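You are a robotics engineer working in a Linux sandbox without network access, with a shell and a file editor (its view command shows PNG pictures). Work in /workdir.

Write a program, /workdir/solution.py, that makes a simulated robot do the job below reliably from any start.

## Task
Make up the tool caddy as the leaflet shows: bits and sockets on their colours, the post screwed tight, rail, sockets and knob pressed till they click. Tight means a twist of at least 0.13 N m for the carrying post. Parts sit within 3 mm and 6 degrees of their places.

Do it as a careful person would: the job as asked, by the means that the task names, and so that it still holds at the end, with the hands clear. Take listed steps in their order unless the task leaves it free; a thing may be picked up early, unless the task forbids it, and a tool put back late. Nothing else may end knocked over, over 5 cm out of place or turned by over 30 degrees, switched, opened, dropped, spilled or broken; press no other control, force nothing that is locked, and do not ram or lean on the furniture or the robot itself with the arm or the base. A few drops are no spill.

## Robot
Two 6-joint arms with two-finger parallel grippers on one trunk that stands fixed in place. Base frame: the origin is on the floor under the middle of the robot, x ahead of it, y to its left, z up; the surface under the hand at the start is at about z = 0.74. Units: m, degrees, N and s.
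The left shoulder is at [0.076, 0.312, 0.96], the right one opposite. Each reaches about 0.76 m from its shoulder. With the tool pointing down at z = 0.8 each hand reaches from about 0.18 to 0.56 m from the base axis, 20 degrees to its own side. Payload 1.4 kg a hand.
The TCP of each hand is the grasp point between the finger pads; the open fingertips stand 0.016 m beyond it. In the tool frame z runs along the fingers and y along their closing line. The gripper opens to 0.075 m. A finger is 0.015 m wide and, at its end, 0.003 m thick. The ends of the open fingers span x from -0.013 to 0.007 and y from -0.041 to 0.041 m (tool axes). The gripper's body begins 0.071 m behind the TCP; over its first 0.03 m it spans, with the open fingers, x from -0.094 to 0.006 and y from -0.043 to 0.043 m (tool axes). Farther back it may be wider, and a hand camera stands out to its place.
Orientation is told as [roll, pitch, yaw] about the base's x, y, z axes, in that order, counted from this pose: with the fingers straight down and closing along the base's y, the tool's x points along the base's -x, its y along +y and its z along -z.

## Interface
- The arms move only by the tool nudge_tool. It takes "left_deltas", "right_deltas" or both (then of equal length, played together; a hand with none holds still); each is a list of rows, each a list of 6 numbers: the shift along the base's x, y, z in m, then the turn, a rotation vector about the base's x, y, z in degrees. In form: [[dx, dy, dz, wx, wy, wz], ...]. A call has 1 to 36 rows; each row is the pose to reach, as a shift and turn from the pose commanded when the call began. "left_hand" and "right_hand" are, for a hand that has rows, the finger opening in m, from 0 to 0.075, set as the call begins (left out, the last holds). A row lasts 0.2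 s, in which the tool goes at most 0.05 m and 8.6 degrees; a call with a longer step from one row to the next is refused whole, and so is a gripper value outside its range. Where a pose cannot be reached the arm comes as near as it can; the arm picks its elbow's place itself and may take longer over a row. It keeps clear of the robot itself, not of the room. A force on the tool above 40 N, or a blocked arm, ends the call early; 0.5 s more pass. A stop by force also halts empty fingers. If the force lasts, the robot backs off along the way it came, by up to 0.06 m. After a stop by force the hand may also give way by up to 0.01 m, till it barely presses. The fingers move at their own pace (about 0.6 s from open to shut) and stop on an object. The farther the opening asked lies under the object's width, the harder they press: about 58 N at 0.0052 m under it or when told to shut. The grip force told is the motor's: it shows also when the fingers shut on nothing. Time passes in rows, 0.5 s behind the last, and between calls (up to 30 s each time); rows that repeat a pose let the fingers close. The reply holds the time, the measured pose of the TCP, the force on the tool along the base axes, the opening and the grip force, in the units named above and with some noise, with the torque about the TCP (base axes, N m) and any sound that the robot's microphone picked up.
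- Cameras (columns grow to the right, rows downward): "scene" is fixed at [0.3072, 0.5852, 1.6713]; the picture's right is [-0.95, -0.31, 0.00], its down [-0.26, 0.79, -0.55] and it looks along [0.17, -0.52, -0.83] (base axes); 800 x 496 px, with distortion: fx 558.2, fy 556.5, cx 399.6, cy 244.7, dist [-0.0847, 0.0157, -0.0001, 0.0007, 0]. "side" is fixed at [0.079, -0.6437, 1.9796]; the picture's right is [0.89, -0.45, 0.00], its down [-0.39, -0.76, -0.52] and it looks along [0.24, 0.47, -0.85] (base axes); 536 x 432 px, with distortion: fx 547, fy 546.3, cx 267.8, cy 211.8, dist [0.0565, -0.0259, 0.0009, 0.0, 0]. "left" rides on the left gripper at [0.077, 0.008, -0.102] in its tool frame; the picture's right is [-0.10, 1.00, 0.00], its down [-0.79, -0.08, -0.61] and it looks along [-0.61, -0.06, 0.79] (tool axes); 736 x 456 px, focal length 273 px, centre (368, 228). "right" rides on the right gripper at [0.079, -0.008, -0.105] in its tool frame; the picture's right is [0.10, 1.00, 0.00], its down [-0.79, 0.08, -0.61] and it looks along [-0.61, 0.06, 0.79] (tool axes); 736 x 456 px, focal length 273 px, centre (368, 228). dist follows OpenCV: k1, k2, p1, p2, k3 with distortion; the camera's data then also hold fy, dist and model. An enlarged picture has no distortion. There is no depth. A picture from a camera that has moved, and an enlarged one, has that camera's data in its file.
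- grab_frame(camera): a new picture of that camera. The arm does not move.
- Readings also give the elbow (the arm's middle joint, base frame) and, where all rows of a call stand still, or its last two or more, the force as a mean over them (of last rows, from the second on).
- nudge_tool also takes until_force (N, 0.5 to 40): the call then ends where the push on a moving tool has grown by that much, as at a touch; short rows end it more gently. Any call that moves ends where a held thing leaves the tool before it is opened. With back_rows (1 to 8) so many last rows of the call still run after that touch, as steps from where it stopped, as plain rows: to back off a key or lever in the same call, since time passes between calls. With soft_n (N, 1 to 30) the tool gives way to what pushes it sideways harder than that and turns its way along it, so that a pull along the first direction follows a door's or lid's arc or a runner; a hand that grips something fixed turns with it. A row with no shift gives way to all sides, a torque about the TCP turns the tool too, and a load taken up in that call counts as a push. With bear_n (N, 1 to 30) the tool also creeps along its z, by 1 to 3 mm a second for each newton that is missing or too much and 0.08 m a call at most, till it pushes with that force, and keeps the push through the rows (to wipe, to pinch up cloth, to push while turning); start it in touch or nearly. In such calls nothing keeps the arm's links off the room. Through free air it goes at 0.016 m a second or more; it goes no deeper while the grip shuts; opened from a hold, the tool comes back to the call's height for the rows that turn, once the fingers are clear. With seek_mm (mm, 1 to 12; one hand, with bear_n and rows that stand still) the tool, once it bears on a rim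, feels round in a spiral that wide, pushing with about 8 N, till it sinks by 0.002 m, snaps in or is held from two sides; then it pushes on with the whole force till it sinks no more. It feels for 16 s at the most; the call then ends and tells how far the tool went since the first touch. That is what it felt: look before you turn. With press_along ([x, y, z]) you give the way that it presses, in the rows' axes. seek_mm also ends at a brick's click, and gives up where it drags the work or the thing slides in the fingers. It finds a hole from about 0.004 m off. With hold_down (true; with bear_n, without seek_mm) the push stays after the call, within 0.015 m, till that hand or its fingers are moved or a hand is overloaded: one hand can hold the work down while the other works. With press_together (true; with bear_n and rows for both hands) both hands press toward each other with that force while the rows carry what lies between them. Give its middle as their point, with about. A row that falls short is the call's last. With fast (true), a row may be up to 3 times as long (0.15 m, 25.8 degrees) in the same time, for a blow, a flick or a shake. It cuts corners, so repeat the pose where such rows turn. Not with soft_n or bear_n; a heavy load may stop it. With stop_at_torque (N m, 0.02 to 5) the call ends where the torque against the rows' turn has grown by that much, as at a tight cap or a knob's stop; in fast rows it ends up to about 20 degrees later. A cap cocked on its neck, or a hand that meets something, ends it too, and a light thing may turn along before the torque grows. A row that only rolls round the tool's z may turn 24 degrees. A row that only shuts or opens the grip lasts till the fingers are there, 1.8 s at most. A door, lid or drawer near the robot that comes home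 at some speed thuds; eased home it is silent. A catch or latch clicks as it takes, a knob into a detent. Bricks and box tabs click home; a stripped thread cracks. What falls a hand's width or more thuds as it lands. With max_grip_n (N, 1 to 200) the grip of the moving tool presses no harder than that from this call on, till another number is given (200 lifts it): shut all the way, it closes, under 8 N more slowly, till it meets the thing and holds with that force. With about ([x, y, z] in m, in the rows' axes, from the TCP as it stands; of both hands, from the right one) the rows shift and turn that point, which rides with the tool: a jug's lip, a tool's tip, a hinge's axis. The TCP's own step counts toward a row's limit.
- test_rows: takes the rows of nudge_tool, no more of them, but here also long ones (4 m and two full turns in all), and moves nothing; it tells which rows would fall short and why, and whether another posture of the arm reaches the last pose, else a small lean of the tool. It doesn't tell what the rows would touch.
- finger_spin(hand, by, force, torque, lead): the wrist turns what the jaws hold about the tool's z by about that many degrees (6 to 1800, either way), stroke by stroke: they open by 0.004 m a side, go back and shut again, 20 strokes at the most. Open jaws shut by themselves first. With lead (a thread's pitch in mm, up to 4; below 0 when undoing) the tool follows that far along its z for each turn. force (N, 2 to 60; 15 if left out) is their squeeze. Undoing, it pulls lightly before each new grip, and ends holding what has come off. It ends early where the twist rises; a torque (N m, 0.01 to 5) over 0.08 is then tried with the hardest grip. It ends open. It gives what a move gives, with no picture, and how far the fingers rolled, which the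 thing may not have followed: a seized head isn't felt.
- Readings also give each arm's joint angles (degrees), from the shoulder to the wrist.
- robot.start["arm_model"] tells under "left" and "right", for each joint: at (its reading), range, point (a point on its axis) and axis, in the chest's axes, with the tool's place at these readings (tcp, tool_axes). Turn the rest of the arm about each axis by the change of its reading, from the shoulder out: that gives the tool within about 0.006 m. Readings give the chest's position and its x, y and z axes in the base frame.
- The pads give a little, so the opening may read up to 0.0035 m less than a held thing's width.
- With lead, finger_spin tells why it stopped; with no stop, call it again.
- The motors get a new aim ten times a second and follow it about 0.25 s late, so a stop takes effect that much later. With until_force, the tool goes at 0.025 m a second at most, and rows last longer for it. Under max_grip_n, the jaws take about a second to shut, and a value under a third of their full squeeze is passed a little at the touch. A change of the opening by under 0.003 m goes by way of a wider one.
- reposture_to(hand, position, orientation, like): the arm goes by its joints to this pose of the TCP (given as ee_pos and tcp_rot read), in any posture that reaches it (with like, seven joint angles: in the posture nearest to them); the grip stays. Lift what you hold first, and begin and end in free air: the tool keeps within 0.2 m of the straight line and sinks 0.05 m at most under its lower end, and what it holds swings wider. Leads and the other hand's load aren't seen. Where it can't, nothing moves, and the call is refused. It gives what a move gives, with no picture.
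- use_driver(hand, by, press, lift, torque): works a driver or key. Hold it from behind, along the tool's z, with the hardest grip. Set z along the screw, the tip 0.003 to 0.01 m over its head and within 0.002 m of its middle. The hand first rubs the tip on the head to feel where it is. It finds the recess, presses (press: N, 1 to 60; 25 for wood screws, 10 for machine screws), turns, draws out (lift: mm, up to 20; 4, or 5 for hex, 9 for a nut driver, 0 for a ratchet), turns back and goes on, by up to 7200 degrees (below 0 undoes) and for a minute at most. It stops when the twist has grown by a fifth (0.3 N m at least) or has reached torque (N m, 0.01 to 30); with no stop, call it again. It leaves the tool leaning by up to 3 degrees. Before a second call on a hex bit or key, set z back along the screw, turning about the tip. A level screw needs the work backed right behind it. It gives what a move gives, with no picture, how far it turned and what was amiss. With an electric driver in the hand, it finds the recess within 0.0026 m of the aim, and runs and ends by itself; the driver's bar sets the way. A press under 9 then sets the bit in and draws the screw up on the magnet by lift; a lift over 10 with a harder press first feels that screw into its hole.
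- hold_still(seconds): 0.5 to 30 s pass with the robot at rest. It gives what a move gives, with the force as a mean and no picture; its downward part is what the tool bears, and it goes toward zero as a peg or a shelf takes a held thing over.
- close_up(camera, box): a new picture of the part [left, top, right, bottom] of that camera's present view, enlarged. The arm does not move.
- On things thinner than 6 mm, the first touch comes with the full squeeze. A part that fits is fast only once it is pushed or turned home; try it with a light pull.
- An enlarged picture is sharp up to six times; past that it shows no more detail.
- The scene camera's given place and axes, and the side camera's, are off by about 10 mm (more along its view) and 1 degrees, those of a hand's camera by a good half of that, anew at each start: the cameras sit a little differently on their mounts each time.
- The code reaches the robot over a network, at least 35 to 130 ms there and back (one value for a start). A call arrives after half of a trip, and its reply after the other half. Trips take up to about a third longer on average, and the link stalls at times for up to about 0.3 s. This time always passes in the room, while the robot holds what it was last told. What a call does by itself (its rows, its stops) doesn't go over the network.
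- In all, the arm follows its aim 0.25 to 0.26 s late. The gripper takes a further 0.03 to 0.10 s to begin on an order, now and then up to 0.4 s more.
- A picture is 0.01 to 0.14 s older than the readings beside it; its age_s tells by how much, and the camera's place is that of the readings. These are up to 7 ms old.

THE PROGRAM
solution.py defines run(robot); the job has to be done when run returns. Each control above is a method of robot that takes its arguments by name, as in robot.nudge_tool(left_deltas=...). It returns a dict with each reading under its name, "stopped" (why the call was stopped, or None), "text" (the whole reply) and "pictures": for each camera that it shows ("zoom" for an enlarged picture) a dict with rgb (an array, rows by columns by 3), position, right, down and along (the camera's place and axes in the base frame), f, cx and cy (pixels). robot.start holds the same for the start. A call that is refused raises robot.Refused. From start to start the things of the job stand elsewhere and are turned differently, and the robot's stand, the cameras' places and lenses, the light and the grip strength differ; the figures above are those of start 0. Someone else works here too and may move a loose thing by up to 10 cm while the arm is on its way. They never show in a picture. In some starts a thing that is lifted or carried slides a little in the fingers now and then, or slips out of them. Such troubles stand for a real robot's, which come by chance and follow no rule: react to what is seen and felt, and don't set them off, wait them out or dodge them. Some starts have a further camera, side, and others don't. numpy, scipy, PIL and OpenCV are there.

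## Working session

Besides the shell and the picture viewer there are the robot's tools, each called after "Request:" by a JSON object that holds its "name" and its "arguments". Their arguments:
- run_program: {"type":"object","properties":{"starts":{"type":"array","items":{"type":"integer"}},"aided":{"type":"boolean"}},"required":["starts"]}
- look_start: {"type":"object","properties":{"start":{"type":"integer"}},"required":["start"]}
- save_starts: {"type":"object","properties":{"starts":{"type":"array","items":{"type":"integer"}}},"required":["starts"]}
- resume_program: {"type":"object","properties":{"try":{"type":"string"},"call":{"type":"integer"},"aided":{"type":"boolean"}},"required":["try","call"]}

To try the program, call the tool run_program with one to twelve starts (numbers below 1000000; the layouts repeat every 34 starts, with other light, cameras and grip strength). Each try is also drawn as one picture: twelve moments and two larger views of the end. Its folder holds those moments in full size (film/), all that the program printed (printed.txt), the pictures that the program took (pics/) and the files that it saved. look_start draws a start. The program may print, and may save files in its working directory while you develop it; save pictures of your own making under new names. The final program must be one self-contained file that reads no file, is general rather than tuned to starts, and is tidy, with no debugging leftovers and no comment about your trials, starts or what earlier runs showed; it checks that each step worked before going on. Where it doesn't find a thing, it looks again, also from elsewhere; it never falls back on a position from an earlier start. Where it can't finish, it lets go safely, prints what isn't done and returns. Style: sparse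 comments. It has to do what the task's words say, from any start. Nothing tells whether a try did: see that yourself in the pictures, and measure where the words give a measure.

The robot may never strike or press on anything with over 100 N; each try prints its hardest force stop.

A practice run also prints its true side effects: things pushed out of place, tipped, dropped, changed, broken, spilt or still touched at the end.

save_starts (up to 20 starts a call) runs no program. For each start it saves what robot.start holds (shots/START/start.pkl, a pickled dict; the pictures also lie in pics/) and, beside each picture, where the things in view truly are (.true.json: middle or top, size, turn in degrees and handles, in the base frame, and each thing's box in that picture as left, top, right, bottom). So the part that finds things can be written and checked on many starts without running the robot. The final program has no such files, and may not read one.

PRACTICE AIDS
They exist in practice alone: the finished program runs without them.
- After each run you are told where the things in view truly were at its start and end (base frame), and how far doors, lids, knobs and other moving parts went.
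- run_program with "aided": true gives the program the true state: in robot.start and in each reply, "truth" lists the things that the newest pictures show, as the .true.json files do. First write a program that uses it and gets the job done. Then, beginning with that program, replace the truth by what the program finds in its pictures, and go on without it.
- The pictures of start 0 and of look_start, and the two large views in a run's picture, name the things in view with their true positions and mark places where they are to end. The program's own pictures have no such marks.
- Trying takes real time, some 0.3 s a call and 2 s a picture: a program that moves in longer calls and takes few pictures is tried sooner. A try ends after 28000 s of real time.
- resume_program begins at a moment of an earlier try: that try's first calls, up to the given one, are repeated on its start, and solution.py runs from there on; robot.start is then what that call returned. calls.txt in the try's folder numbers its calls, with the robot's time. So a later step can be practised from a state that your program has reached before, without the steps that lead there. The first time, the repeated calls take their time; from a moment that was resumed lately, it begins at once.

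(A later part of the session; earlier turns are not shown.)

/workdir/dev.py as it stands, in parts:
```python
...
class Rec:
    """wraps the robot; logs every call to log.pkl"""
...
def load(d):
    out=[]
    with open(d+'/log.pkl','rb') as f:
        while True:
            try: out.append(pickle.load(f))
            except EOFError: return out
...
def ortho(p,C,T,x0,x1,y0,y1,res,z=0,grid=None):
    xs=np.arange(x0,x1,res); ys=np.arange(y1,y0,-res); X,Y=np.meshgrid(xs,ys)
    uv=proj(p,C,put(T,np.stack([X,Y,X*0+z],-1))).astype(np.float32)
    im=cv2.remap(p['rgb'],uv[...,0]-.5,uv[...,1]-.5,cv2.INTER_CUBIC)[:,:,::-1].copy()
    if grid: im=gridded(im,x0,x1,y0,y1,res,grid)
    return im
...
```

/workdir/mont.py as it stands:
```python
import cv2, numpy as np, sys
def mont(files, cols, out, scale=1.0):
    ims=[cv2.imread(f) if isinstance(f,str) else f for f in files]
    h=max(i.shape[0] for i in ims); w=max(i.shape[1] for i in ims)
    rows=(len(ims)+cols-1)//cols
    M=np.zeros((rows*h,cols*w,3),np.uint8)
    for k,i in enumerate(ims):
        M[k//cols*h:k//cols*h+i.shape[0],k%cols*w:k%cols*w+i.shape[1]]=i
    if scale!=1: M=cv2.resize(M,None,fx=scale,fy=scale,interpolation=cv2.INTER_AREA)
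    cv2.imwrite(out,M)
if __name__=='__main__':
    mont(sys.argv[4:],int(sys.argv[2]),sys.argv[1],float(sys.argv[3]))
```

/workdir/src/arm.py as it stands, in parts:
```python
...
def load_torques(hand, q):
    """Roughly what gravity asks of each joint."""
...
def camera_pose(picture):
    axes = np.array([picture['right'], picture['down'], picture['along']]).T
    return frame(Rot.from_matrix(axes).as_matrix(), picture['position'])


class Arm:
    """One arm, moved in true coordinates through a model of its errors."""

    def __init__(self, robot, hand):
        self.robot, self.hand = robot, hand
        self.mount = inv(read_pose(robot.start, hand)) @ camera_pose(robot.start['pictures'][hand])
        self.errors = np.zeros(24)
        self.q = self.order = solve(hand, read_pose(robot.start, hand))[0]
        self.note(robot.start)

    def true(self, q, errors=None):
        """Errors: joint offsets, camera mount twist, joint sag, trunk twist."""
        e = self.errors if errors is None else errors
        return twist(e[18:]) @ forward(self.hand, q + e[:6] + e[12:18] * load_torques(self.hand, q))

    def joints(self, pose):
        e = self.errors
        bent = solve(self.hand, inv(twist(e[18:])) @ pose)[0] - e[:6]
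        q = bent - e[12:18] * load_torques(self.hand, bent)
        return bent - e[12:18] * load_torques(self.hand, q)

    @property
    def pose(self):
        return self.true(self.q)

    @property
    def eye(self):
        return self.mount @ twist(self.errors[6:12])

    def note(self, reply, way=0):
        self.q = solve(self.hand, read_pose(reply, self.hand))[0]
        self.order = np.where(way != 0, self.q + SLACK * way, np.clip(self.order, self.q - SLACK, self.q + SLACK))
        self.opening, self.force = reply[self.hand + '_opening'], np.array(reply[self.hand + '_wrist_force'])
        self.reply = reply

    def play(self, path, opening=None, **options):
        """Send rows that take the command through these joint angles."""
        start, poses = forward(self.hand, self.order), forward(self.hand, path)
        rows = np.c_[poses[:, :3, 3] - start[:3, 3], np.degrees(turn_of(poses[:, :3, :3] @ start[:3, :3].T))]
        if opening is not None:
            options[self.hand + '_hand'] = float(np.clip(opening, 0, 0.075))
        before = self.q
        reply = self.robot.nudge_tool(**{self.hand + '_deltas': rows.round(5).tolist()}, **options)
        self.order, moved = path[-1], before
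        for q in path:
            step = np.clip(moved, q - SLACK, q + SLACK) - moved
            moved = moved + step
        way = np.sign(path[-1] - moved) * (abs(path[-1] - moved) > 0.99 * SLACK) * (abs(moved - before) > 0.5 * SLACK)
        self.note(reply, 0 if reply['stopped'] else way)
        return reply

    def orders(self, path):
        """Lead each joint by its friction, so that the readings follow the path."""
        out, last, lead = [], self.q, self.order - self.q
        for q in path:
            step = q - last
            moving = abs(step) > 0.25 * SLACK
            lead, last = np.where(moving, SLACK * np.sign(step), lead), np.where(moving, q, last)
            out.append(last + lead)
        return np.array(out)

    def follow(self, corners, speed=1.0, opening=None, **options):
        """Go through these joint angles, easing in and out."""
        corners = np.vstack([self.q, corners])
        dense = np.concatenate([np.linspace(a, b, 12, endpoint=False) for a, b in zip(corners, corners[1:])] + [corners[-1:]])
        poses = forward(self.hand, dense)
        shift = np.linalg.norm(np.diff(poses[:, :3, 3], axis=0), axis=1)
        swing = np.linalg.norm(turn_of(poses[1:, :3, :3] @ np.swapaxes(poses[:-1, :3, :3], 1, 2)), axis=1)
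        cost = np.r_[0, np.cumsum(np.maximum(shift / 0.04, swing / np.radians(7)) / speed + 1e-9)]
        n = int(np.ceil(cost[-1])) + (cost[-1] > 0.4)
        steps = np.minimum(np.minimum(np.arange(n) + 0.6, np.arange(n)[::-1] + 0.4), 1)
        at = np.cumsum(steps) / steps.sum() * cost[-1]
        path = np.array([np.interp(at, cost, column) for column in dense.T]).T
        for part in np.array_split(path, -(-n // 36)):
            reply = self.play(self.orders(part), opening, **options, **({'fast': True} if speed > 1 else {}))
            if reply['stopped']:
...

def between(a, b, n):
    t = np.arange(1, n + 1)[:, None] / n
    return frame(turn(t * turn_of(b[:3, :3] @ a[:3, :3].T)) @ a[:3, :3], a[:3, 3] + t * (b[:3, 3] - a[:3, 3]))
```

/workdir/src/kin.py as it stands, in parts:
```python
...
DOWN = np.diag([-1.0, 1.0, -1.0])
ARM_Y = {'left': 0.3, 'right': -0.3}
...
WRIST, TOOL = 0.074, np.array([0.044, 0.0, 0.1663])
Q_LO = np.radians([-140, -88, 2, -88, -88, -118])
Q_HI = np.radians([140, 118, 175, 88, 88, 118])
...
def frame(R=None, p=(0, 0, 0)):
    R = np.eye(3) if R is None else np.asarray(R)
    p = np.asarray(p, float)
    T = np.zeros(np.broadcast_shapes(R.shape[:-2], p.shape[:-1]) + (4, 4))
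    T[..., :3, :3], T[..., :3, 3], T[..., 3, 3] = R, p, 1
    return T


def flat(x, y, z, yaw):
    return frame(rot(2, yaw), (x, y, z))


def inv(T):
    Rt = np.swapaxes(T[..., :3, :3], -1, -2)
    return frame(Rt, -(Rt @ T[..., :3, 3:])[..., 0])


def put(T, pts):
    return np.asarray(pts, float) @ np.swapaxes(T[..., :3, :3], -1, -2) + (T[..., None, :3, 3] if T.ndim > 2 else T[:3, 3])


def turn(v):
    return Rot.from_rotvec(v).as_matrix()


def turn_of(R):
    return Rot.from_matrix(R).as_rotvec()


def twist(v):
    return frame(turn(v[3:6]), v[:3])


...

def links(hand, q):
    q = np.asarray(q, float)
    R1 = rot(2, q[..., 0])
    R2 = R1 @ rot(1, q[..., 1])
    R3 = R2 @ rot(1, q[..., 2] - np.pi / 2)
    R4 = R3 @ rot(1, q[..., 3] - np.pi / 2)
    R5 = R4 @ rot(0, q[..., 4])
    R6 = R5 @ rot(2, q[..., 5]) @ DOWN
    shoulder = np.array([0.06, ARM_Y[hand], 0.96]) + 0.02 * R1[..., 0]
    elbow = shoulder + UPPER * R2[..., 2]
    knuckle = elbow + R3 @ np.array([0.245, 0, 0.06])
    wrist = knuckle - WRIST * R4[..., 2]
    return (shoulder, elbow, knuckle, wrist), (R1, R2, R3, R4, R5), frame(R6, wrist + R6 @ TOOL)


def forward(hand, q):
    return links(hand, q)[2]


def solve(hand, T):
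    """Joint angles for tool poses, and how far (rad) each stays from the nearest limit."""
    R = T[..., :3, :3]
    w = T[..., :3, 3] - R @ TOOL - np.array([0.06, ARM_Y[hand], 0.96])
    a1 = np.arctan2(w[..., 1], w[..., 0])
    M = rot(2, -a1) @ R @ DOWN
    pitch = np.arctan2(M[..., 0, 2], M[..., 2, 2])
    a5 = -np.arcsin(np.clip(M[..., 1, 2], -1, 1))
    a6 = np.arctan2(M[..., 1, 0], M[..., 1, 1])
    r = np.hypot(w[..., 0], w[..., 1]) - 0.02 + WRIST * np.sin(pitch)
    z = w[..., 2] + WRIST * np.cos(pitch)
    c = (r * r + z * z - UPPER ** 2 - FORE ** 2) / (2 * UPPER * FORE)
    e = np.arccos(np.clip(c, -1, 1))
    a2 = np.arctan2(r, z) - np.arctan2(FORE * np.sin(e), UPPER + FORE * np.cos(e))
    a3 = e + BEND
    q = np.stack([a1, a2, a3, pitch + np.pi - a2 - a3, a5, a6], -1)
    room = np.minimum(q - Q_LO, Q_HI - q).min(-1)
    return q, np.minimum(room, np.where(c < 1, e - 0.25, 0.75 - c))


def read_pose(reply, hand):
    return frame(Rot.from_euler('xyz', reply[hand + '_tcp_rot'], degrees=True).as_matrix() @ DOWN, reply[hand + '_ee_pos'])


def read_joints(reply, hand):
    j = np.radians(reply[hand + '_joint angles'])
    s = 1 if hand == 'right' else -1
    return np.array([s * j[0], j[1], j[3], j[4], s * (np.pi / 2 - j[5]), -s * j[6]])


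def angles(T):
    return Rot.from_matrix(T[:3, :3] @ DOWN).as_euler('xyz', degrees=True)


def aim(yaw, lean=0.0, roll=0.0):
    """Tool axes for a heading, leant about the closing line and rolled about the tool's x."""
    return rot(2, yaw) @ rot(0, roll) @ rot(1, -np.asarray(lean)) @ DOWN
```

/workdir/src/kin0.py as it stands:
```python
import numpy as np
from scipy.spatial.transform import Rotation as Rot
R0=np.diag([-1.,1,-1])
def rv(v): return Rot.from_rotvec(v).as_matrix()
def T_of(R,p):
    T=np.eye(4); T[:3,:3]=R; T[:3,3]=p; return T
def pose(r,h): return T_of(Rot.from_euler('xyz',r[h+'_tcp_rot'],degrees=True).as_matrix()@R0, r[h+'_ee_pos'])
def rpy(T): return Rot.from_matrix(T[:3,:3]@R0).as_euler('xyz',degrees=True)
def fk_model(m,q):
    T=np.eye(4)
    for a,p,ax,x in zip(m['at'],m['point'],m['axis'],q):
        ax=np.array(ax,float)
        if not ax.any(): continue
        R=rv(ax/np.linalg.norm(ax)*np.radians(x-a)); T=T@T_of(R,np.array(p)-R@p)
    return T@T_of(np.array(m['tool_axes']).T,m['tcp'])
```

```bash
cd /workdir && cat > ana.py <<'EOF'
from dev import *
def jac(h,q):
    T=forward(h,q); D=forward(h,q+1e-6*np.eye(6))
    return np.c_[D[:,:3,3]-T[:3,3],turn_of(D[:,:3,:3]@T[:3,:3].T)].T/1e-6
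def qof(r,h):
    q=read_joints(r,h); J=jac(h,q)[:3]; return q+J.T@np.linalg.solve(J@J.T+.02*np.eye(3),r[h+'_ee_pos']-forward(h,q)[:3,3])
def track(d,h):
    L=load(d); C=read_pose(L[0][3],h); last=solve(h,C)[0]
    for n,name,kw,r in L[1:]:
        if name=='nudge_tool' and h+'_deltas' in kw:
            v=np.array(kw[h+'_deltas'][-1]); C=frame(turn(np.radians(v[3:]))@C[:3,:3],C[:3,3]+v[:3])
        if name=='reposture_to' and kw['hand']==h: C=frame(Rot.from_euler('xyz',kw['orientation'],degrees=True).as_matrix()@DOWN,kw['position'])
        if h+'_ee_pos' not in r: continue
        q=qof(r,h); qc=solve(h,C)[0]; F=r.get(h+'_mean force',r[h+'_wrist_force'])
        print(n,name[:4],'dc',np.degrees(qc-last).round(1),'q-c',np.degrees(q-qc).round(2),'tq',(jac(h,q).T@np.r_[F,r[h+'_wrist_torque']]).round(2),np.round(F,1) if n>38 else ''); last=qc
if __name__=='__main__': track(sys.argv[1],sys.argv[2])
EOF
OMP_NUM_THREADS=1 python3 ana.py runs/009_start0 left | sed 's/  */ /g'; OMP_NUM_THREADS=1 python3 ana.py runs/009_start36 left | sed 's/  */ /g' | sed -n '1,9p;39,60p'; grep -i stop runs/009_start0/printed.txt;  OMP_NUM_THREADS=1 python3 -c "
from dev import *
print(load('runs/009_start0')[-1][3]['stopped'])"
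```

```text
1 nudg dc [-74.5 17.8 9.6 -26.8 -0.7 39.9] q-c [-0.07 -0.31 0.22 -0.05 -0.1 0.24] tq [-0.03 -0.14 -0.42 -0.29 -0.04 0.03] 
2 hold dc [0. 0. 0. 0. 0. 0.] q-c [-0.09 -0.29 0.23 -0.06 -0.11 0.24] tq [-0.02 -0.14 -0.09 0.01 0.02 -0.03] 
3 hold dc [0. 0. 0. 0. 0. 0.] q-c [-0.09 -0.28 0.24 -0.06 -0.12 0.25] tq [ 0.03 -0.13 -0.06 0.02 -0. -0.01] 
4 nudg dc [ 0. 1.4 -1.1 1.3 -0.6 -0.2] q-c [-0.12 -0.36 0.71 -0.37 0.25 0.27] tq [-0.21 0.15 0.48 0.32 -0.09 0.01] 
5 hold dc [0. 0. 0. 0. 0. 0.] q-c [-0.1 -0.41 0.73 -0.4 0.26 0.27] tq [0.07 0.18 0.42 0.25 0.05 0.01] 
6 nudg dc [ 0.9 -1.6 1.2 -2.8 1.3 0.3] q-c [-0.45 0.29 -0.11 0.16 -0.36 0.23] tq [ 0.2 -0.29 -1.3 -0.97 0.09 -0.04] 
7 nudg dc [-1.2 0.6 -0.3 1.4 -1.1 -0.2] q-c [ 0. -0.26 0.32 -0.23 0.26 0.24] tq [ 0.36 -0.31 -0.74 -0.44 0.22 -0.08] 
8 nudg dc [-0.1 -0.5 0.4 -0.2 0.4 0.6] q-c [ 0.04 0.28 -0.12 -0.05 0.02 -0.24] tq [-0.06 0.05 -0.04 -0.06 -0.04 -0. ] 
9 nudg dc [ 0.8 0.5 -0.2 -0. -0.3 -0. ] q-c [-0.11 -0.12 0.05 0.12 0.05 -0.13] tq [ 0.29 -0.05 0.08 0.11 0.15 -0.01] 
10 nudg dc [-0.4 -0.6 0.1 0.5 0.5 -0.1] q-c [ 0.1 0.1 0.13 -0.41 -0.02 0.03] tq [0.07 0.06 0.03 0.01 0.02 0. ] 
11 nudg dc [-0.5 0.4 -0.2 -0.7 0. -0.1] q-c [ 0.25 -0.11 0.1 0.31 -0.11 0.08] tq [ 0.04 0.21 0.76 0.55 0.04 -0.04] 
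12 nudg dc [ 0.7 -0.7 1.1 0.5 -0.1 0.4] q-c [-0.14 0.24 0.04 -0.07 -0.13 -0.02] tq [-0.15 0.16 0.25 0.08 -0.06 0.01] 
13 hold dc [0. 0. 0. 0. 0. 0.] q-c [-0.11 0.23 0.03 -0.06 -0.11 -0.02] tq [-0.18 -0.02 -0.13 -0.11 -0.04 -0.01] 
14 nudg dc [-1.3 1.7 -0.5 0.8 -1. 0.1] q-c [-0.02 -0.63 0.46 -0.25 0.42 0.14] tq [ 0.08 0.45 1.23 0.77 0.08 -0.09] 
15 nudg dc [ 0.7 -1.4 -0.2 -0.5 1.3 -0.9] q-c [-0.37 0.21 0.57 0.09 -0.18 0.27] tq [-0.13 0.41 0.43 0.07 -0.06 0. ] 
16 nudg dc [ 0.1 -0.1 -0.2 -0.1 -0. -0.2] q-c [-0.24 -0.04 0.39 0.06 -0.14 0.36] tq [ 0.09 0.42 0.53 0.19 0.07 -0.02] 
17 nudg dc [-0.1 0.6 0.2 0.2 -0.7 0.2] q-c [-0. -0.43 0.13 -0.02 0.04 -0.04] tq [-0.16 0.02 0.37 0.32 -0.09 0.04] 
18 nudg dc [ 0.7 -0.2 -0.2 -0.9 0.5 0.4] q-c [-0.07 -0.09 0.07 0.53 -0.28 -0.18] tq [-0.06 0.65 0.91 0.37 -0.02 -0.02] 
19 nudg dc [-0.1 0.5 0.1 0.2 0.1 -0.7] q-c [-0.15 -0.44 0.05 0.13 0.05 0.32] tq [ 0.02 -0.14 -0.02 0.07 0.05 -0.04] 
20 nudg dc [ 4.8 17.3 -25.5 -11.2 -13.1 -37. ] q-c [-0.1 -0.64 0.81 0.01 0.01 0.46] tq [-0.18 0.44 0.89 0.63 -0.04 0.07] 
21 hold dc [0. 0. 0. 0. 0. 0.] q-c [-0.1 -0.64 0.81 0.01 0.01 0.46] tq [-0.12 0.27 0.51 0.35 -0.08 0.08] 
22 hold dc [0. 0. 0. 0. 0. 0.] q-c [-0.08 -0.63 0.79 -0.01 0.01 0.45] tq [-0.13 0.18 0.43 0.31 -0.05 0.05] 
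23 nudg dc [ 1. -1.3 1. -1. -0.4 -0.5] q-c [-0.16 0.35 -0.09 0.11 0.19 0.2 ] tq [-0.06 -0.81 -1.94 -1.4 0.01 -0.13] 
24 hold dc [0. 0. 0. 0. 0. 0.] q-c [-0.15 0.38 0.03 0.01 0.3 0.2 ] tq [-0.1 -0.16 -0.5 -0.39 -0.01 -0.05] 
25 nudg dc [-0.4 0.3 -1.3 -0.5 -0.3 0.3] q-c [-0. -0.07 0.44 -0.19 0.04 -0.11] tq [ 0.62 0.05 0.23 0.21 0.25 -0.08] 
26 nudg dc [-1. 1.1 0.2 1.7 0.9 0.2] q-c [ 0.17 -0.72 0.25 -0.47 -0.12 -0.18] tq [ 0.35 -0.43 -1.07 -0.82 0.1 -0.12] 
27 nudg dc [ 0.8 -0. 0.4 -0.4 -0.1 -0.2] q-c [-0.19 -0.35 -0.22 0.04 -0.01 -0.05] tq [-0.3 0.08 0.01 -0.03 -0.13 0.02] 
28 nudg dc [ 0.1 -0.4 -0.6 -0.3 -0.3 0.6] q-c [-0.11 0.08 0.15 0.05 0.14 -0.2 ] tq [ 0.06 -0.12 -0.04 -0. 0.04 -0.01] 
29 nudg dc [-0.3 -0.1 0.1 0.3 0.4 -0.3] q-c [ 0.14 0.12 0.22 -0.21 -0.24 -0. ] tq [ 0.19 -0.16 -0.65 -0.53 0.09 -0.07] 
30 nudg dc [-0.1 0.7 0.4 -0.1 -0.2 -0.1] q-c [ 0.12 -0.46 -0.13 -0.02 0.06 0.09] tq [-0.04 -0.09 0.02 0.07 -0.05 0.02] 
31 nudg dc [-1.3 -1.2 -0.9 -0.4 -0.5 0.4] q-c [ 0.19 0.6 0.12 0.46 0.17 -0.18] tq [0.06 0.7 0.67 0.3 0.06 0. ] 
32 hold dc [0. 0. 0. 0. 0. 0.] q-c [ 0.2 0.6 0.16 0.4 0.18 -0.17] tq [-0.01 0.27 0.22 0.09 -0.02 0. ] 
33 nudg dc [2.6 1.7 1.5 1.3 0.9 1. ] q-c [-0.01 -0.46 -0.19 0. -0.18 -0.4 ] tq [ 0.17 -0.31 -0.4 -0.22 0.08 -0.03] 
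34 nudg dc [-1.2 -0.8 -1.3 -0.8 -0.6 -1.6] q-c [0.43 0.22 0.05 0.35 0.1 0.03] tq [ 0.32 -0.15 -1.02 -0.87 0.13 -0.08] 
35 nudg dc [-0.2 0.3 0.2 0.3 0.3 0. ] q-c [ 0.29 -0.11 0.25 -0.13 -0.18 -0.2 ] tq [-0. -0.67 -0.84 -0.46 0.01 -0.01] 
36 nudg dc [ 0.5 -0.4 0. 0.1 -0.4 0.6] q-c [-0.01 0.08 0.61 -0.45 0.1 -0.28] tq [-0.23 0.8 1.25 0.78 -0.04 0.11] 
37 nudg dc [-0.8 -0. -0.1 -0. 0.3 0.2] q-c [ 0.24 0.01 0.35 0.07 0.02 -0.02] tq [0.02 0.2 0.35 0.21 0.02 0.02] 
38 nudg dc [ 0.4 0.3 0.3 -0.5 0. -0. ] q-c [-0.04 -0.25 0.1 0.32 -0.09 -0.08] tq [-0.07 -0.13 -0.09 -0.01 -0. -0.03] 
39 nudg dc [ -7.4 -19.1 32.1 6.1 12.9 39. ] q-c [ 0.23 0.43 -0.3 -0.12 -0.41 -0.28] tq [-0.26 -0.27 -0.97 -0.69 -0.17 0.09] [ 1.4 -2.6 -0.2]
40 nudg dc [ 0. 7.3 5.2 -12.5 -0. 0. ] q-c [ 0.44 -0.57 0.17 0.01 -0.41 -0.28] tq [-0.09 0.2 0.66 0.46 -0.1 0.06] [-1.6 0.8 0.4]
41 nudg dc [-0. 1.4 0.6 -2. -0. 0. ] q-c [ 0.36 -0.46 0.06 0.16 -0.4 -0.28] tq [ 0.25 -0.06 -0. 0.07 0.12 -0.01] [0.5 0.6 0.4]
42 nudg dc [ 0. 1.5 0.5 -2. -0. -0. ] q-c [ 0.18 -0.45 0.24 -0.01 -0.39 -0.18] tq [-0.01 0.12 0.11 0.03 -0.04 0.04] [-0.2 0. -0.3]
43 nudg dc [-0. 1.6 0.4 -2. -0. 0. ] q-c [ 0.36 -0.36 0.08 0.04 -0.4 -0.28] tq [-0.11 0.02 -0.04 -0.02 -0.06 0.02] [-0.1 -0.4 -0.1]
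44 nudg dc [ 0. 1.6 0.3 -1.9 0. 0. ] q-c [ 0.29 -1. -0.19 0.91 -0.38 -0.19] tq [-0.24 -2.08 -0.68 0.53 -0.2 0.05] [-1.3 0. 8. ]
45 nudg dc [ 0. 1.7 0.2 -1.9 0. -0. ] q-c [ 0.3 -2.63 -0.42 2.78 -0.38 -0.19] tq [ 0.05 -2.76 -0.54 1.08 -0.09 0.01] [-1.6 1.6 11.7]
46 nudg dc [-0. 1.7 0.1 -1.9 -0. 0. ] q-c [ 0.17 -4.21 -0.63 4.63 -0.39 -0.18] tq [ 0.24 -4.97 -1.14 1.75 0.02 -0.03] [-2.2 3. 20.5]
47 nudg dc [ 0. 1.8 0. -1.8 0. -0. ] q-c [ 0.18 -5.48 -1.39 7.23 -0.39 -0.18] tq [-0.52 -6.6 -2.25 1.78 -0.44 0.07] [-2.9 0.3 25.6]
48 nudg dc [-0. 1.8 -0. -1.8 -0. 0. ] q-c [ 0.18 -6.55 -1.8 9.48 -0.39 -0.18] tq [-0.01 -8.23 -2.5 2.48 -0.17 -0.06] [-2.6 2.5 32.5]
49 nudg dc [ 0. 1.8 -0.1 -1.7 0. -0. ] q-c [ 0.05 -7.69 -2.43 12.03 -0.4 -0.18] tq [ 0.02 -9.35 -2.79 2.87 -0.26 0.03] [-3. 2.6 36.8]
50 nudg dc [ 0. 1.9 -0.2 -1.7 -0. 0. ] q-c [ 0.25 -10.05 -2.45 16.44 -0.3 -0.28] tq [ 0.32 -0.3 -0.87 -0.55 0.18 -0.08] [ 2.5 -0.6 -0.5]
1 nudg dc [-62.9 17. 6.6 -23.1 -0.9 28.3] q-c [ 0.25 -0.29 -0.16 0.15 0.01 -0.16] tq [ 0.33 -0.12 -0.08 0.04 0.18 -0.05] 
2 hold dc [0. 0. 0. 0. 0. 0.] q-c [ 0.25 -0.29 -0.16 0.15 0.01 -0.16] tq [ 0.12 -0.02 0.05 0.09 0.08 -0.01] 
3 hold dc [0. 0. 0. 0. 0. 0.] q-c [ 0.24 -0.28 -0.15 0.15 0. -0.16] tq [ 0.11 -0.08 -0.06 0.02 0.07 -0.05] 
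4 nudg dc [ 0. 1.4 -1.1 1.3 -0.6 -0.2] q-c [ 0.22 -0.2 0.4 -0.13 0.07 -0.03] tq [-0.14 0.63 1.06 0.51 -0.06 -0. ] 
5 hold dc [0. 0. 0. 0. 0. 0.] q-c [ 0.21 -0.23 0.41 -0.2 0.07 -0.13] tq [0.08 0.23 0.51 0.32 0.05 0.01] 
6 nudg dc [ 0.9 -1.6 1.2 -2.8 1.3 0.3] q-c [-0.07 0.16 0.08 -0.12 -0.17 -0.17] tq [-0.1 -0.23 -1.17 -0.92 -0.07 0.02] 
7 nudg dc [-1.2 0.6 -0.3 1.4 -1.1 -0.2] q-c [ 0.19 -0.26 0.33 -0.31 0.26 0.04] tq [0.2 0.29 1.12 0.8 0.11 0. ] 
8 nudg dc [-0.1 -0.5 0.4 -0.2 0.4 0.6] q-c [ 0.22 0.17 -0.05 -0.18 0.11 -0.24] tq [ 0.03 0.31 0.02 -0.22 0.04 -0.02] 
9 nudg dc [ 0.8 0.5 -0.2 -0. -0.3 -0. ] q-c [-0.05 -0.25 0.22 -0.18 0.12 -0.33] tq [-0.12 -0.33 -0.57 -0.26 -0.08 0.06] 
39 nudg dc [ -7.4 -19.1 32.1 6.1 12.9 39. ] q-c [ 0.31 0.11 0.18 -0.22 -0.33 -0.17] tq [-0.14 0.32 1.09 0.7 0. -0.02] [-2.6 1.8 -0.1]
40 nudg dc [ 0. 7.3 5.2 -12.5 -0. 0. ] q-c [ 0.03 -0.21 -0.31 0.19 -0.21 -0.08] tq [-0.03 -0.32 -0.78 -0.43 -0.01 -0.01] [ 1.5 -1.4 0.1]
41 nudg dc [-0. 1.4 0.6 -2. -0. 0. ] q-c [ 0.08 -0.25 -0.14 0.21 -0.19 -0.08] tq [-0.18 -0.09 0.12 0.2 -0.1 0. ] [-0.7 -0.1 0.8]
42 nudg dc [ 0. 1.5 0.5 -2. -0. 0. ] q-c [-0.09 -0.2 -0.04 0.05 -0.23 0.03] tq [ 0.05 -0.09 0.04 0.11 0.05 -0.03] [0. 0.3 0.6]
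43 nudg dc [-0. 1.6 0.4 -2. -0. 0. ] q-c [ 0.03 -0.23 0.02 0.15 -0.21 0.02] tq [-0.14 -0.22 -0.16 0.02 -0.07 0.01] [-0.1 -0.5 0.8]
44 nudg dc [-0. 1.6 0.3 -1.9 0. 0. ] q-c [ 0.02 -1.23 -0.21 1.16 -0.22 0.02] tq [-0.32 -1.88 -0.71 0.39 -0.2 0.06] [-1.2 -0.4 7. ]
45 nudg dc [ 0. 1.7 0.2 -1.9 0. -0. ] q-c [ 0.07 -2.84 -0.46 3.05 -0.19 0.02] tq [ 0.02 -2.95 -0.71 1.05 -0.05 -0. ] [-1.5 1.4 12.2]
46 nudg dc [-0. 1.7 0.1 -1.9 -0. 0. ] q-c [ 0.05 -4.46 -0.66 4.93 -0.2 0.02] tq [-0. -4.79 -1.31 1.55 -0.1 -0.04] [-2.1 2. 19.4]
47 nudg dc [ 0. 1.8 0. -1.8 0. -0. ] q-c [ 0.03 -5.72 -1.42 7.53 -0.21 0.12] tq [ 0.13 -7.43 -2.66 1.92 -0.1 -0.02] [-1.5 1.9 28.6]
48 nudg dc [ 0. 1.8 -0. -1.8 -0. 0. ] q-c [ 0.04 -6.49 -2.14 10.1 -0.21 0.12] tq [-0.16 -8.66 -3.04 2.3 -0.28 0.05] [-2.3 1.2 33.3]
49 nudg dc [ 0. 1.8 -0.1 -1.7 0. 0. ] q-c [-0.05 -8.65 -2.89 14.54 -0.3 0.12] tq [-0.05 -0.04 0.06 0.1 -0.02 -0. ] [-0.2 0. 0.4]
stopped in row 1 (left hand): the force on the tool passed its limit at 48 N (the readings are from after the stop); the commanded pose is now the measured one
```

```bash
cd /workdir
OMP_NUM_THREADS=1 python3 -c "
from dev import *
P=pickle.load(open('P7.pkl','rb'))
print([(k,p['h'],round(p['f']),p['open'][p['h']]) for k,p in P.items() if k>135])
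ks=[k for k in P if k>135]
" 
```

```text
Traceback (most recent call last):
  File "<string>", line 4, in <module>
    print([(k,p['h'],round(p['f']),p['open'][p['h']]) for k,p in P.items() if k>135])
                                   ~~~~~~~~~^^^^^^^^
TypeError: 'float' object is not subscriptable
```

```bash
cd /workdir && OMP_NUM_THREADS=1 python3 -c "
from dev import *
P=pickle.load(open('P7.pkl','rb'))
print([(k,p['h'],round(p['f']),p['open']) for k,p in P.items() if k>135])
"; cd runs/007_start0/pics; ls | grep png | tail -16
```

```text
[(136, 'left', 798, 0.0), (140, 'left', 750, 0.0), (147, 'left', 592, 0.0), (151, 'left', 592, 0.0), (156, 'left', 592, 0.0), (157, 'left', 273, 0.0), (163, 'left', 913, 0.0742), (164, 'right', 913, 0.0749), (167, 'left', 913, 0.0392), (168, 'right', 913, 0.0396), (170, 'left', 913, 0.0205), (171, 'right', 913, 0.0197), (173, 'left', 913, 0.0), (174, 'right', 913, 0.0), (175, 'right', 273, 0.0)]
133_zoom.png
136_zoom.png
140_zoom.png
147_zoom.png
151_zoom.png
156_zoom.png
157_left.png
163_zoom.png
164_zoom.png
167_zoom.png
168_zoom.png
170_zoom.png
171_zoom.png
173_zoom.png
174_zoom.png
175_right.png
```

```bash
cd /workdir && p=runs/007_start0/pics; python3 mont.py v/a.png 2 1 $p/147_zoom.png $p/151_zoom.png $p/156_zoom.png $p/157_left.png $p/164_zoom.png $p/175_right.png
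```

```text
(no output)
```

View /workdir/v/a.png

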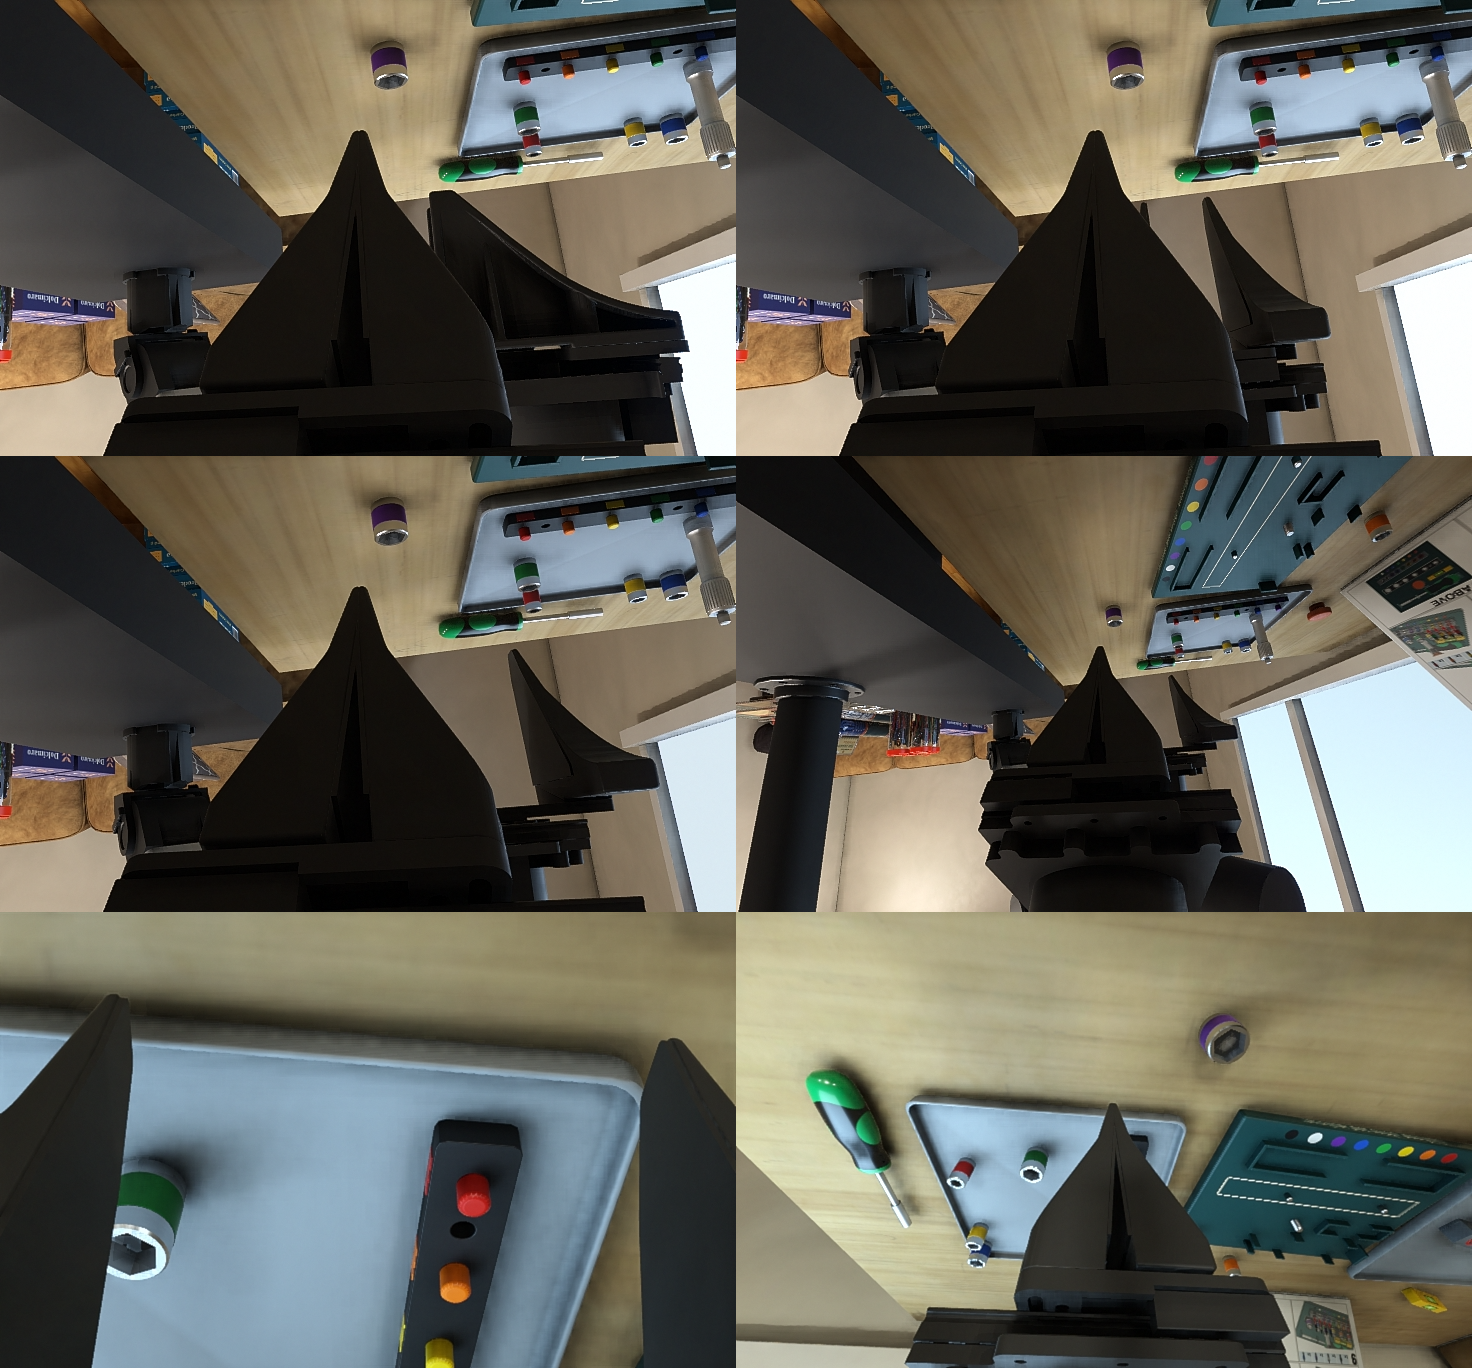

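```bash
cd /workdir && cat > t1.py <<'EOF'
from dev import *
P=pickle.load(open('P7.pkl','rb')); I=np.eye(4)
def o(k,z,x0,x1,y0,y1,res): return ortho(P[k],P[k]['C'],I,x0,x1,y0,y1,res,z,.02)
print([(k,round(p['f']),p['C'][:3,3].round(2).tolist()) for k,p in P.items() if 88<k<135])
ims=[o(k,z,.36,.68,.16,.46,.00065) for k,z in [(91,.755),(94,.755),(98,.755),(101,.757),(105,.757),(108,.757)]]
cv2.imwrite('v/a.png',np.vstack([np.hstack(ims[:3]),np.hstack(ims[3:])]))
EOF
OMP_NUM_THREADS=1 python3 t1.py
```

```text
[(91, 662, [0.55, 0.3, 1.06]), (94, 655, [0.27, 0.27, 0.89]), (98, 658, [0.43, 0.57, 0.92]), (101, 745, [0.46, 0.31, 1.02]), (105, 895, [0.18, 0.45, 0.9]), (108, 768, [0.28, 0.14, 0.89]), (112, 1270, [0.62, 0.37, 1.06]), (115, 1244, [0.42, 0.32, 0.88]), (119, 1283, [0.56, 0.57, 0.89]), (122, 950, [0.51, 0.09, 1.04]), (126, 980, [0.24, 0.22, 0.88]), (129, 987, [0.55, 0.39, 0.92]), (133, 803, [0.41, 0.05, 1.07])]
```

View /workdir/v/a.png

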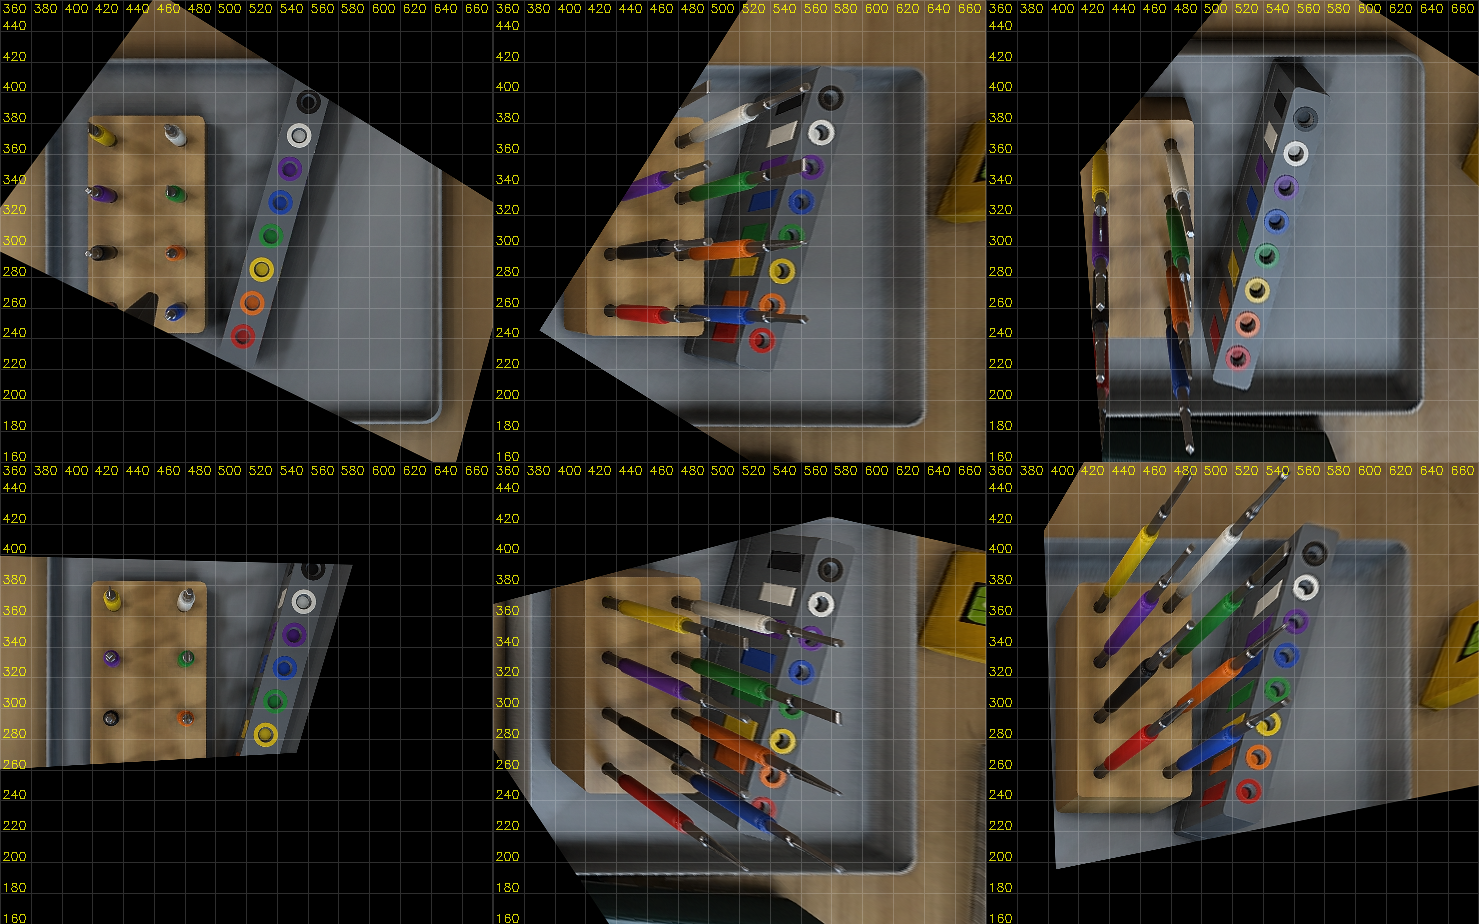

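```bash
cd /workdir && rm -f src/kin0.py
python3 - <<'EOF'
import re
s=open('src/kin.py').read()
s=s.replace("""    e = np.arccos(np.clip(c, -1, 1))
""","""    e = np.arccos(np.clip(c, -1, np.cos(STRETCH)))
""").replace("""    return q, np.minimum(room, np.where(c < 1, e - 0.25, 0.75 - c))
""","""    return np.clip(q, Q_LO, Q_HI), np.minimum(room, np.where(e > STRETCH + 1e-6, e - STRETCH, 3 * (np.cos(STRETCH) - c)))


def jacobian(hand, q):
    T, moved = forward(hand, q), forward(hand, q + 1e-6 * np.eye(6))
    return np.c_[moved[:, :3, 3] - T[:3, 3], turn_of(moved[:, :3, :3] @ T[:3, :3].T)].T / 1e-6
""").replace("Q_LO = np","STRETCH = 0.25\nQ_LO = np")
s=s.replace("""    return np.array([s * j[0], j[1], j[3], j[4], s * (np.pi / 2 - j[5]), -s * j[6]])
""","""    q = np.array([s * j[0], j[1], j[3], j[4], s * (np.pi / 2 - j[5]), -s * j[6]])
    J = jacobian(hand, q)[:3]
    return q + J.T @ np.linalg.solve(J @ J.T + 0.02 * np.eye(3), reply[hand + '_ee_pos'] - forward(hand, q)[:3, 3])
""")
s=s.replace("""def links(hand""","""def between(a, b, n):
    t = np.arange(1, n + 1)[:, None] / n
    return frame(turn(t * turn_of(b[:3, :3] @ a[:3, :3].T)) @ a[:3, :3], a[:3, 3] + t * (b[:3, 3] - a[:3, 3]))


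def links(hand""")
open('src/kin.py','w').write(s)
s=open('src/arm.py').read()
s=s[:s.index('class Arm')]+'''class Arm:
    """One arm, moved in true coordinates through a model of its errors."""

    def __init__(self, robot, hand):
        self.robot, self.hand = robot, hand
        self.errors = np.zeros(24)
        self.note(robot.start)
        self.order = self.q
        self.mount = inv(forward(hand, self.q)) @ camera_pose(robot.start['pictures'][hand])

    def true(self, q, errors=None):
        """Errors: joint offsets, camera mount twist, joint sag, trunk twist."""
        e = self.errors if errors is None else errors
        return twist(e[18:]) @ forward(self.hand, q + e[:6] + e[12:18] * load_torques(self.hand, q))

    def camera(self, q, errors=None):
        e = self.errors if errors is None else errors
        return self.true(q, e) @ self.mount @ twist(e[6:12])

    def joints(self, pose):
        e = self.errors
        bent = solve(self.hand, inv(twist(e[18:])) @ pose)[0] - e[:6]
        q = bent - e[12:18] * load_torques(self.hand, bent)
        return bent - e[12:18] * load_torques(self.hand, q)

    @property
    def pose(self):
        return self.true(self.q)

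    def note(self, reply):
        self.q, self.reply = read_joints(reply, self.hand), reply
        self.opening, self.force = reply[self.hand + '_opening'], np.array(reply[self.hand + '_wrist_force'])

    def play(self, path, opening=None, **options):
        """Send rows that take the command through these joint angles."""
        start, poses = forward(self.hand, self.order), forward(self.hand, path)
        rows = np.c_[poses[:, :3, 3] - start[:3, 3], np.degrees(turn_of(poses[:, :3, :3] @ start[:3, :3].T))]
        if opening is not None:
            options[self.hand + '_hand'] = float(np.clip(opening, 0, 0.075))
        reply = self.robot.nudge_tool(**{self.hand + '_deltas': rows.round(5).tolist()}, **options)
        self.note(reply)
        self.order = self.q if reply['stopped'] else path[-1]
        return reply

    def follow(self, corners, speed=1.0, opening=None, **options):
        """Take the command through these joint angles, easing in and out."""
        corners = np.vstack([self.order, corners])
        dense = np.concatenate([np.linspace(a, b, 12, endpoint=False) for a, b in zip(corners, corners[1:])] + [corners[-1:]])
        poses = forward(self.hand, dense)
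        shift = np.linalg.norm(np.diff(poses[:, :3, 3], axis=0), axis=1)
        swing = np.linalg.norm(turn_of(poses[1:, :3, :3] @ np.swapaxes(poses[:-1, :3, :3], 1, 2)), axis=1)
        cost = np.r_[0, np.cumsum(np.maximum(shift / 0.04, swing / np.radians(7)) / speed + 1e-9)]
        n = int(np.ceil(cost[-1] + 1)) if cost[-1] > 0.3 else 1
        steps = np.minimum(np.minimum(np.arange(n) + 0.6, np.arange(n)[::-1] + 0.4), 1)
        at = np.cumsum(steps) / steps.sum() * cost[-1]
        path = np.array([np.interp(at, cost, column) for column in dense.T]).T
        for part in np.array_split(path, -(-n // 36)):
            reply = self.play(part, opening, **options, **({'fast': True} if speed > 1 else {}))
            if reply['stopped']:
                break
        return reply

    def line(self, goal, speed=1.0, opening=None, **options):
        return self.follow(self.joints(between(self.true(self.order), goal, 6)), speed, opening, **options)

    def grip(self, opening, **options):
        return self.play(self.order[None], opening, **options)
'''
open('src/arm.py','w').write(s)
EOF
cat > solution.py <<'EOF'
import sys; sys.path.insert(0,'/workdir')
from dev import *
from arm import *
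d=np.radians
def post(a,az,r,z,lean):
    s=1 if a.hand=='left' else -1; az=d(az)*s
    return frame(aim(az,d(lean)),(.06+r*np.cos(az),.3*s+r*np.sin(az),z))
def views(a,B,rng,n=7):
    N=30000
    T=frame(aim(rng.uniform(-3.1,3.1,N),rng.uniform(-.4,.7,N),rng.uniform(-.4,.4,N)),np.c_[B[:2,3]+rng.uniform(-.25,.25,(N,2)),rng.uniform(.895,.96,N)])
    q,room=solve(a.hand,T); ok=(room>.1)&(T[:,0,3]<.62)&(T[:,0,3]>.22); q,T=q[ok],T[ok]
    C=T@a.mount; P=put(inv(C),put(B,[[-.08,-.087,.016],[.08,-.087,.016],[-.106,0,.016],[.106,0,.016]])); uv=P[...,:2]/P[...,2:]*273+[368,228]
    ok=(P[...,2]>.05).all(1)&(uv[...,1]>30).all(1)&(uv[...,1]<175+.3*abs(uv[...,0]-368)).all(1)&(abs(uv[...,0]-368)<300).all(1)&(np.linalg.norm(P,axis=2).mean(1)<.36)&(C[:,2,3]>.95)
    q,uv=q[ok][:300],uv[ok][:300]; C=a.camera(q)
    J=np.stack([(lambda D:np.c_[D[:,:3,3]/.0007,turn_of(D[:,:3,:3])/d(.12)])(inv(C)@a.camera(q,e))/1e-6 for e in np.eye(24)*1e-6],-1)
    pr=np.r_[d([1,1,1,2.5,2.5,2.5]),.005,.005,.012,d([.5]*3),d([.01,.05,.05,.5,1,.01]),.005,.005,.005,d([.6]*3)]
    Jb=np.stack([(lambda D:np.c_[D[:,:3,3]/.0007,turn_of(D[:,:3,:3])/d(.12)])(inv(C)@twist(e)@C)/1e-6 for e in np.eye(6)[[0,1,5]]*1e-6],-1)
    J=np.concatenate([J*pr,Jb],-1); I=np.swapaxes(J,1,2)@J; S=np.eye(27); ch=[]
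    for _ in range(n):
        k=np.linalg.slogdet(S+I)[1].argmax(); S=S+I[k]; ch.append(k)
    ch.sort(key=lambda k:q[k,5]-q[k,0]); print(len(q))
    return q[ch],uv[ch]
def run(robot):
    R=Rec(robot); rng=np.random.default_rng(0)
    A={h:Arm(R,h) for h in ARM_Y}
    b=[t for t in robot.start['truth'] if t['name']=='caddy base'][0]; B=flat(*b['centre'][:2],.74,d(b['yaw']))
    for a in A.values(): a.follow([a.joints(post(a,35,.25,.96,0))],2,0)
    for a in A.values():
        for az,r,z,lean in [(30,.25,.96,0),(-12,.25,.96,0),(-52,.3,.96,0),(-45,.44,.96,18),(-12,.42,.96,20),(22,.42,.96,20)]:
            a.follow([a.joints(post(a,az,r,z,lean))],2); R.close_up(camera=a.hand,box=[138,0,598,285])
        for q,uv in zip(*views(a,B,rng)):
            a.follow([q],2); lo,hi=uv.min(0)-45,uv.max(0)+45
            R.close_up(camera=a.hand,box=[int(max(lo[0],0)),int(max(lo[1],0)),int(min(hi[0],736)),int(min(hi[1],456))])
        a.follow([a.joints(post(a,35,.25,.96,0))],2)
EOF
```

```text
(no output)
```

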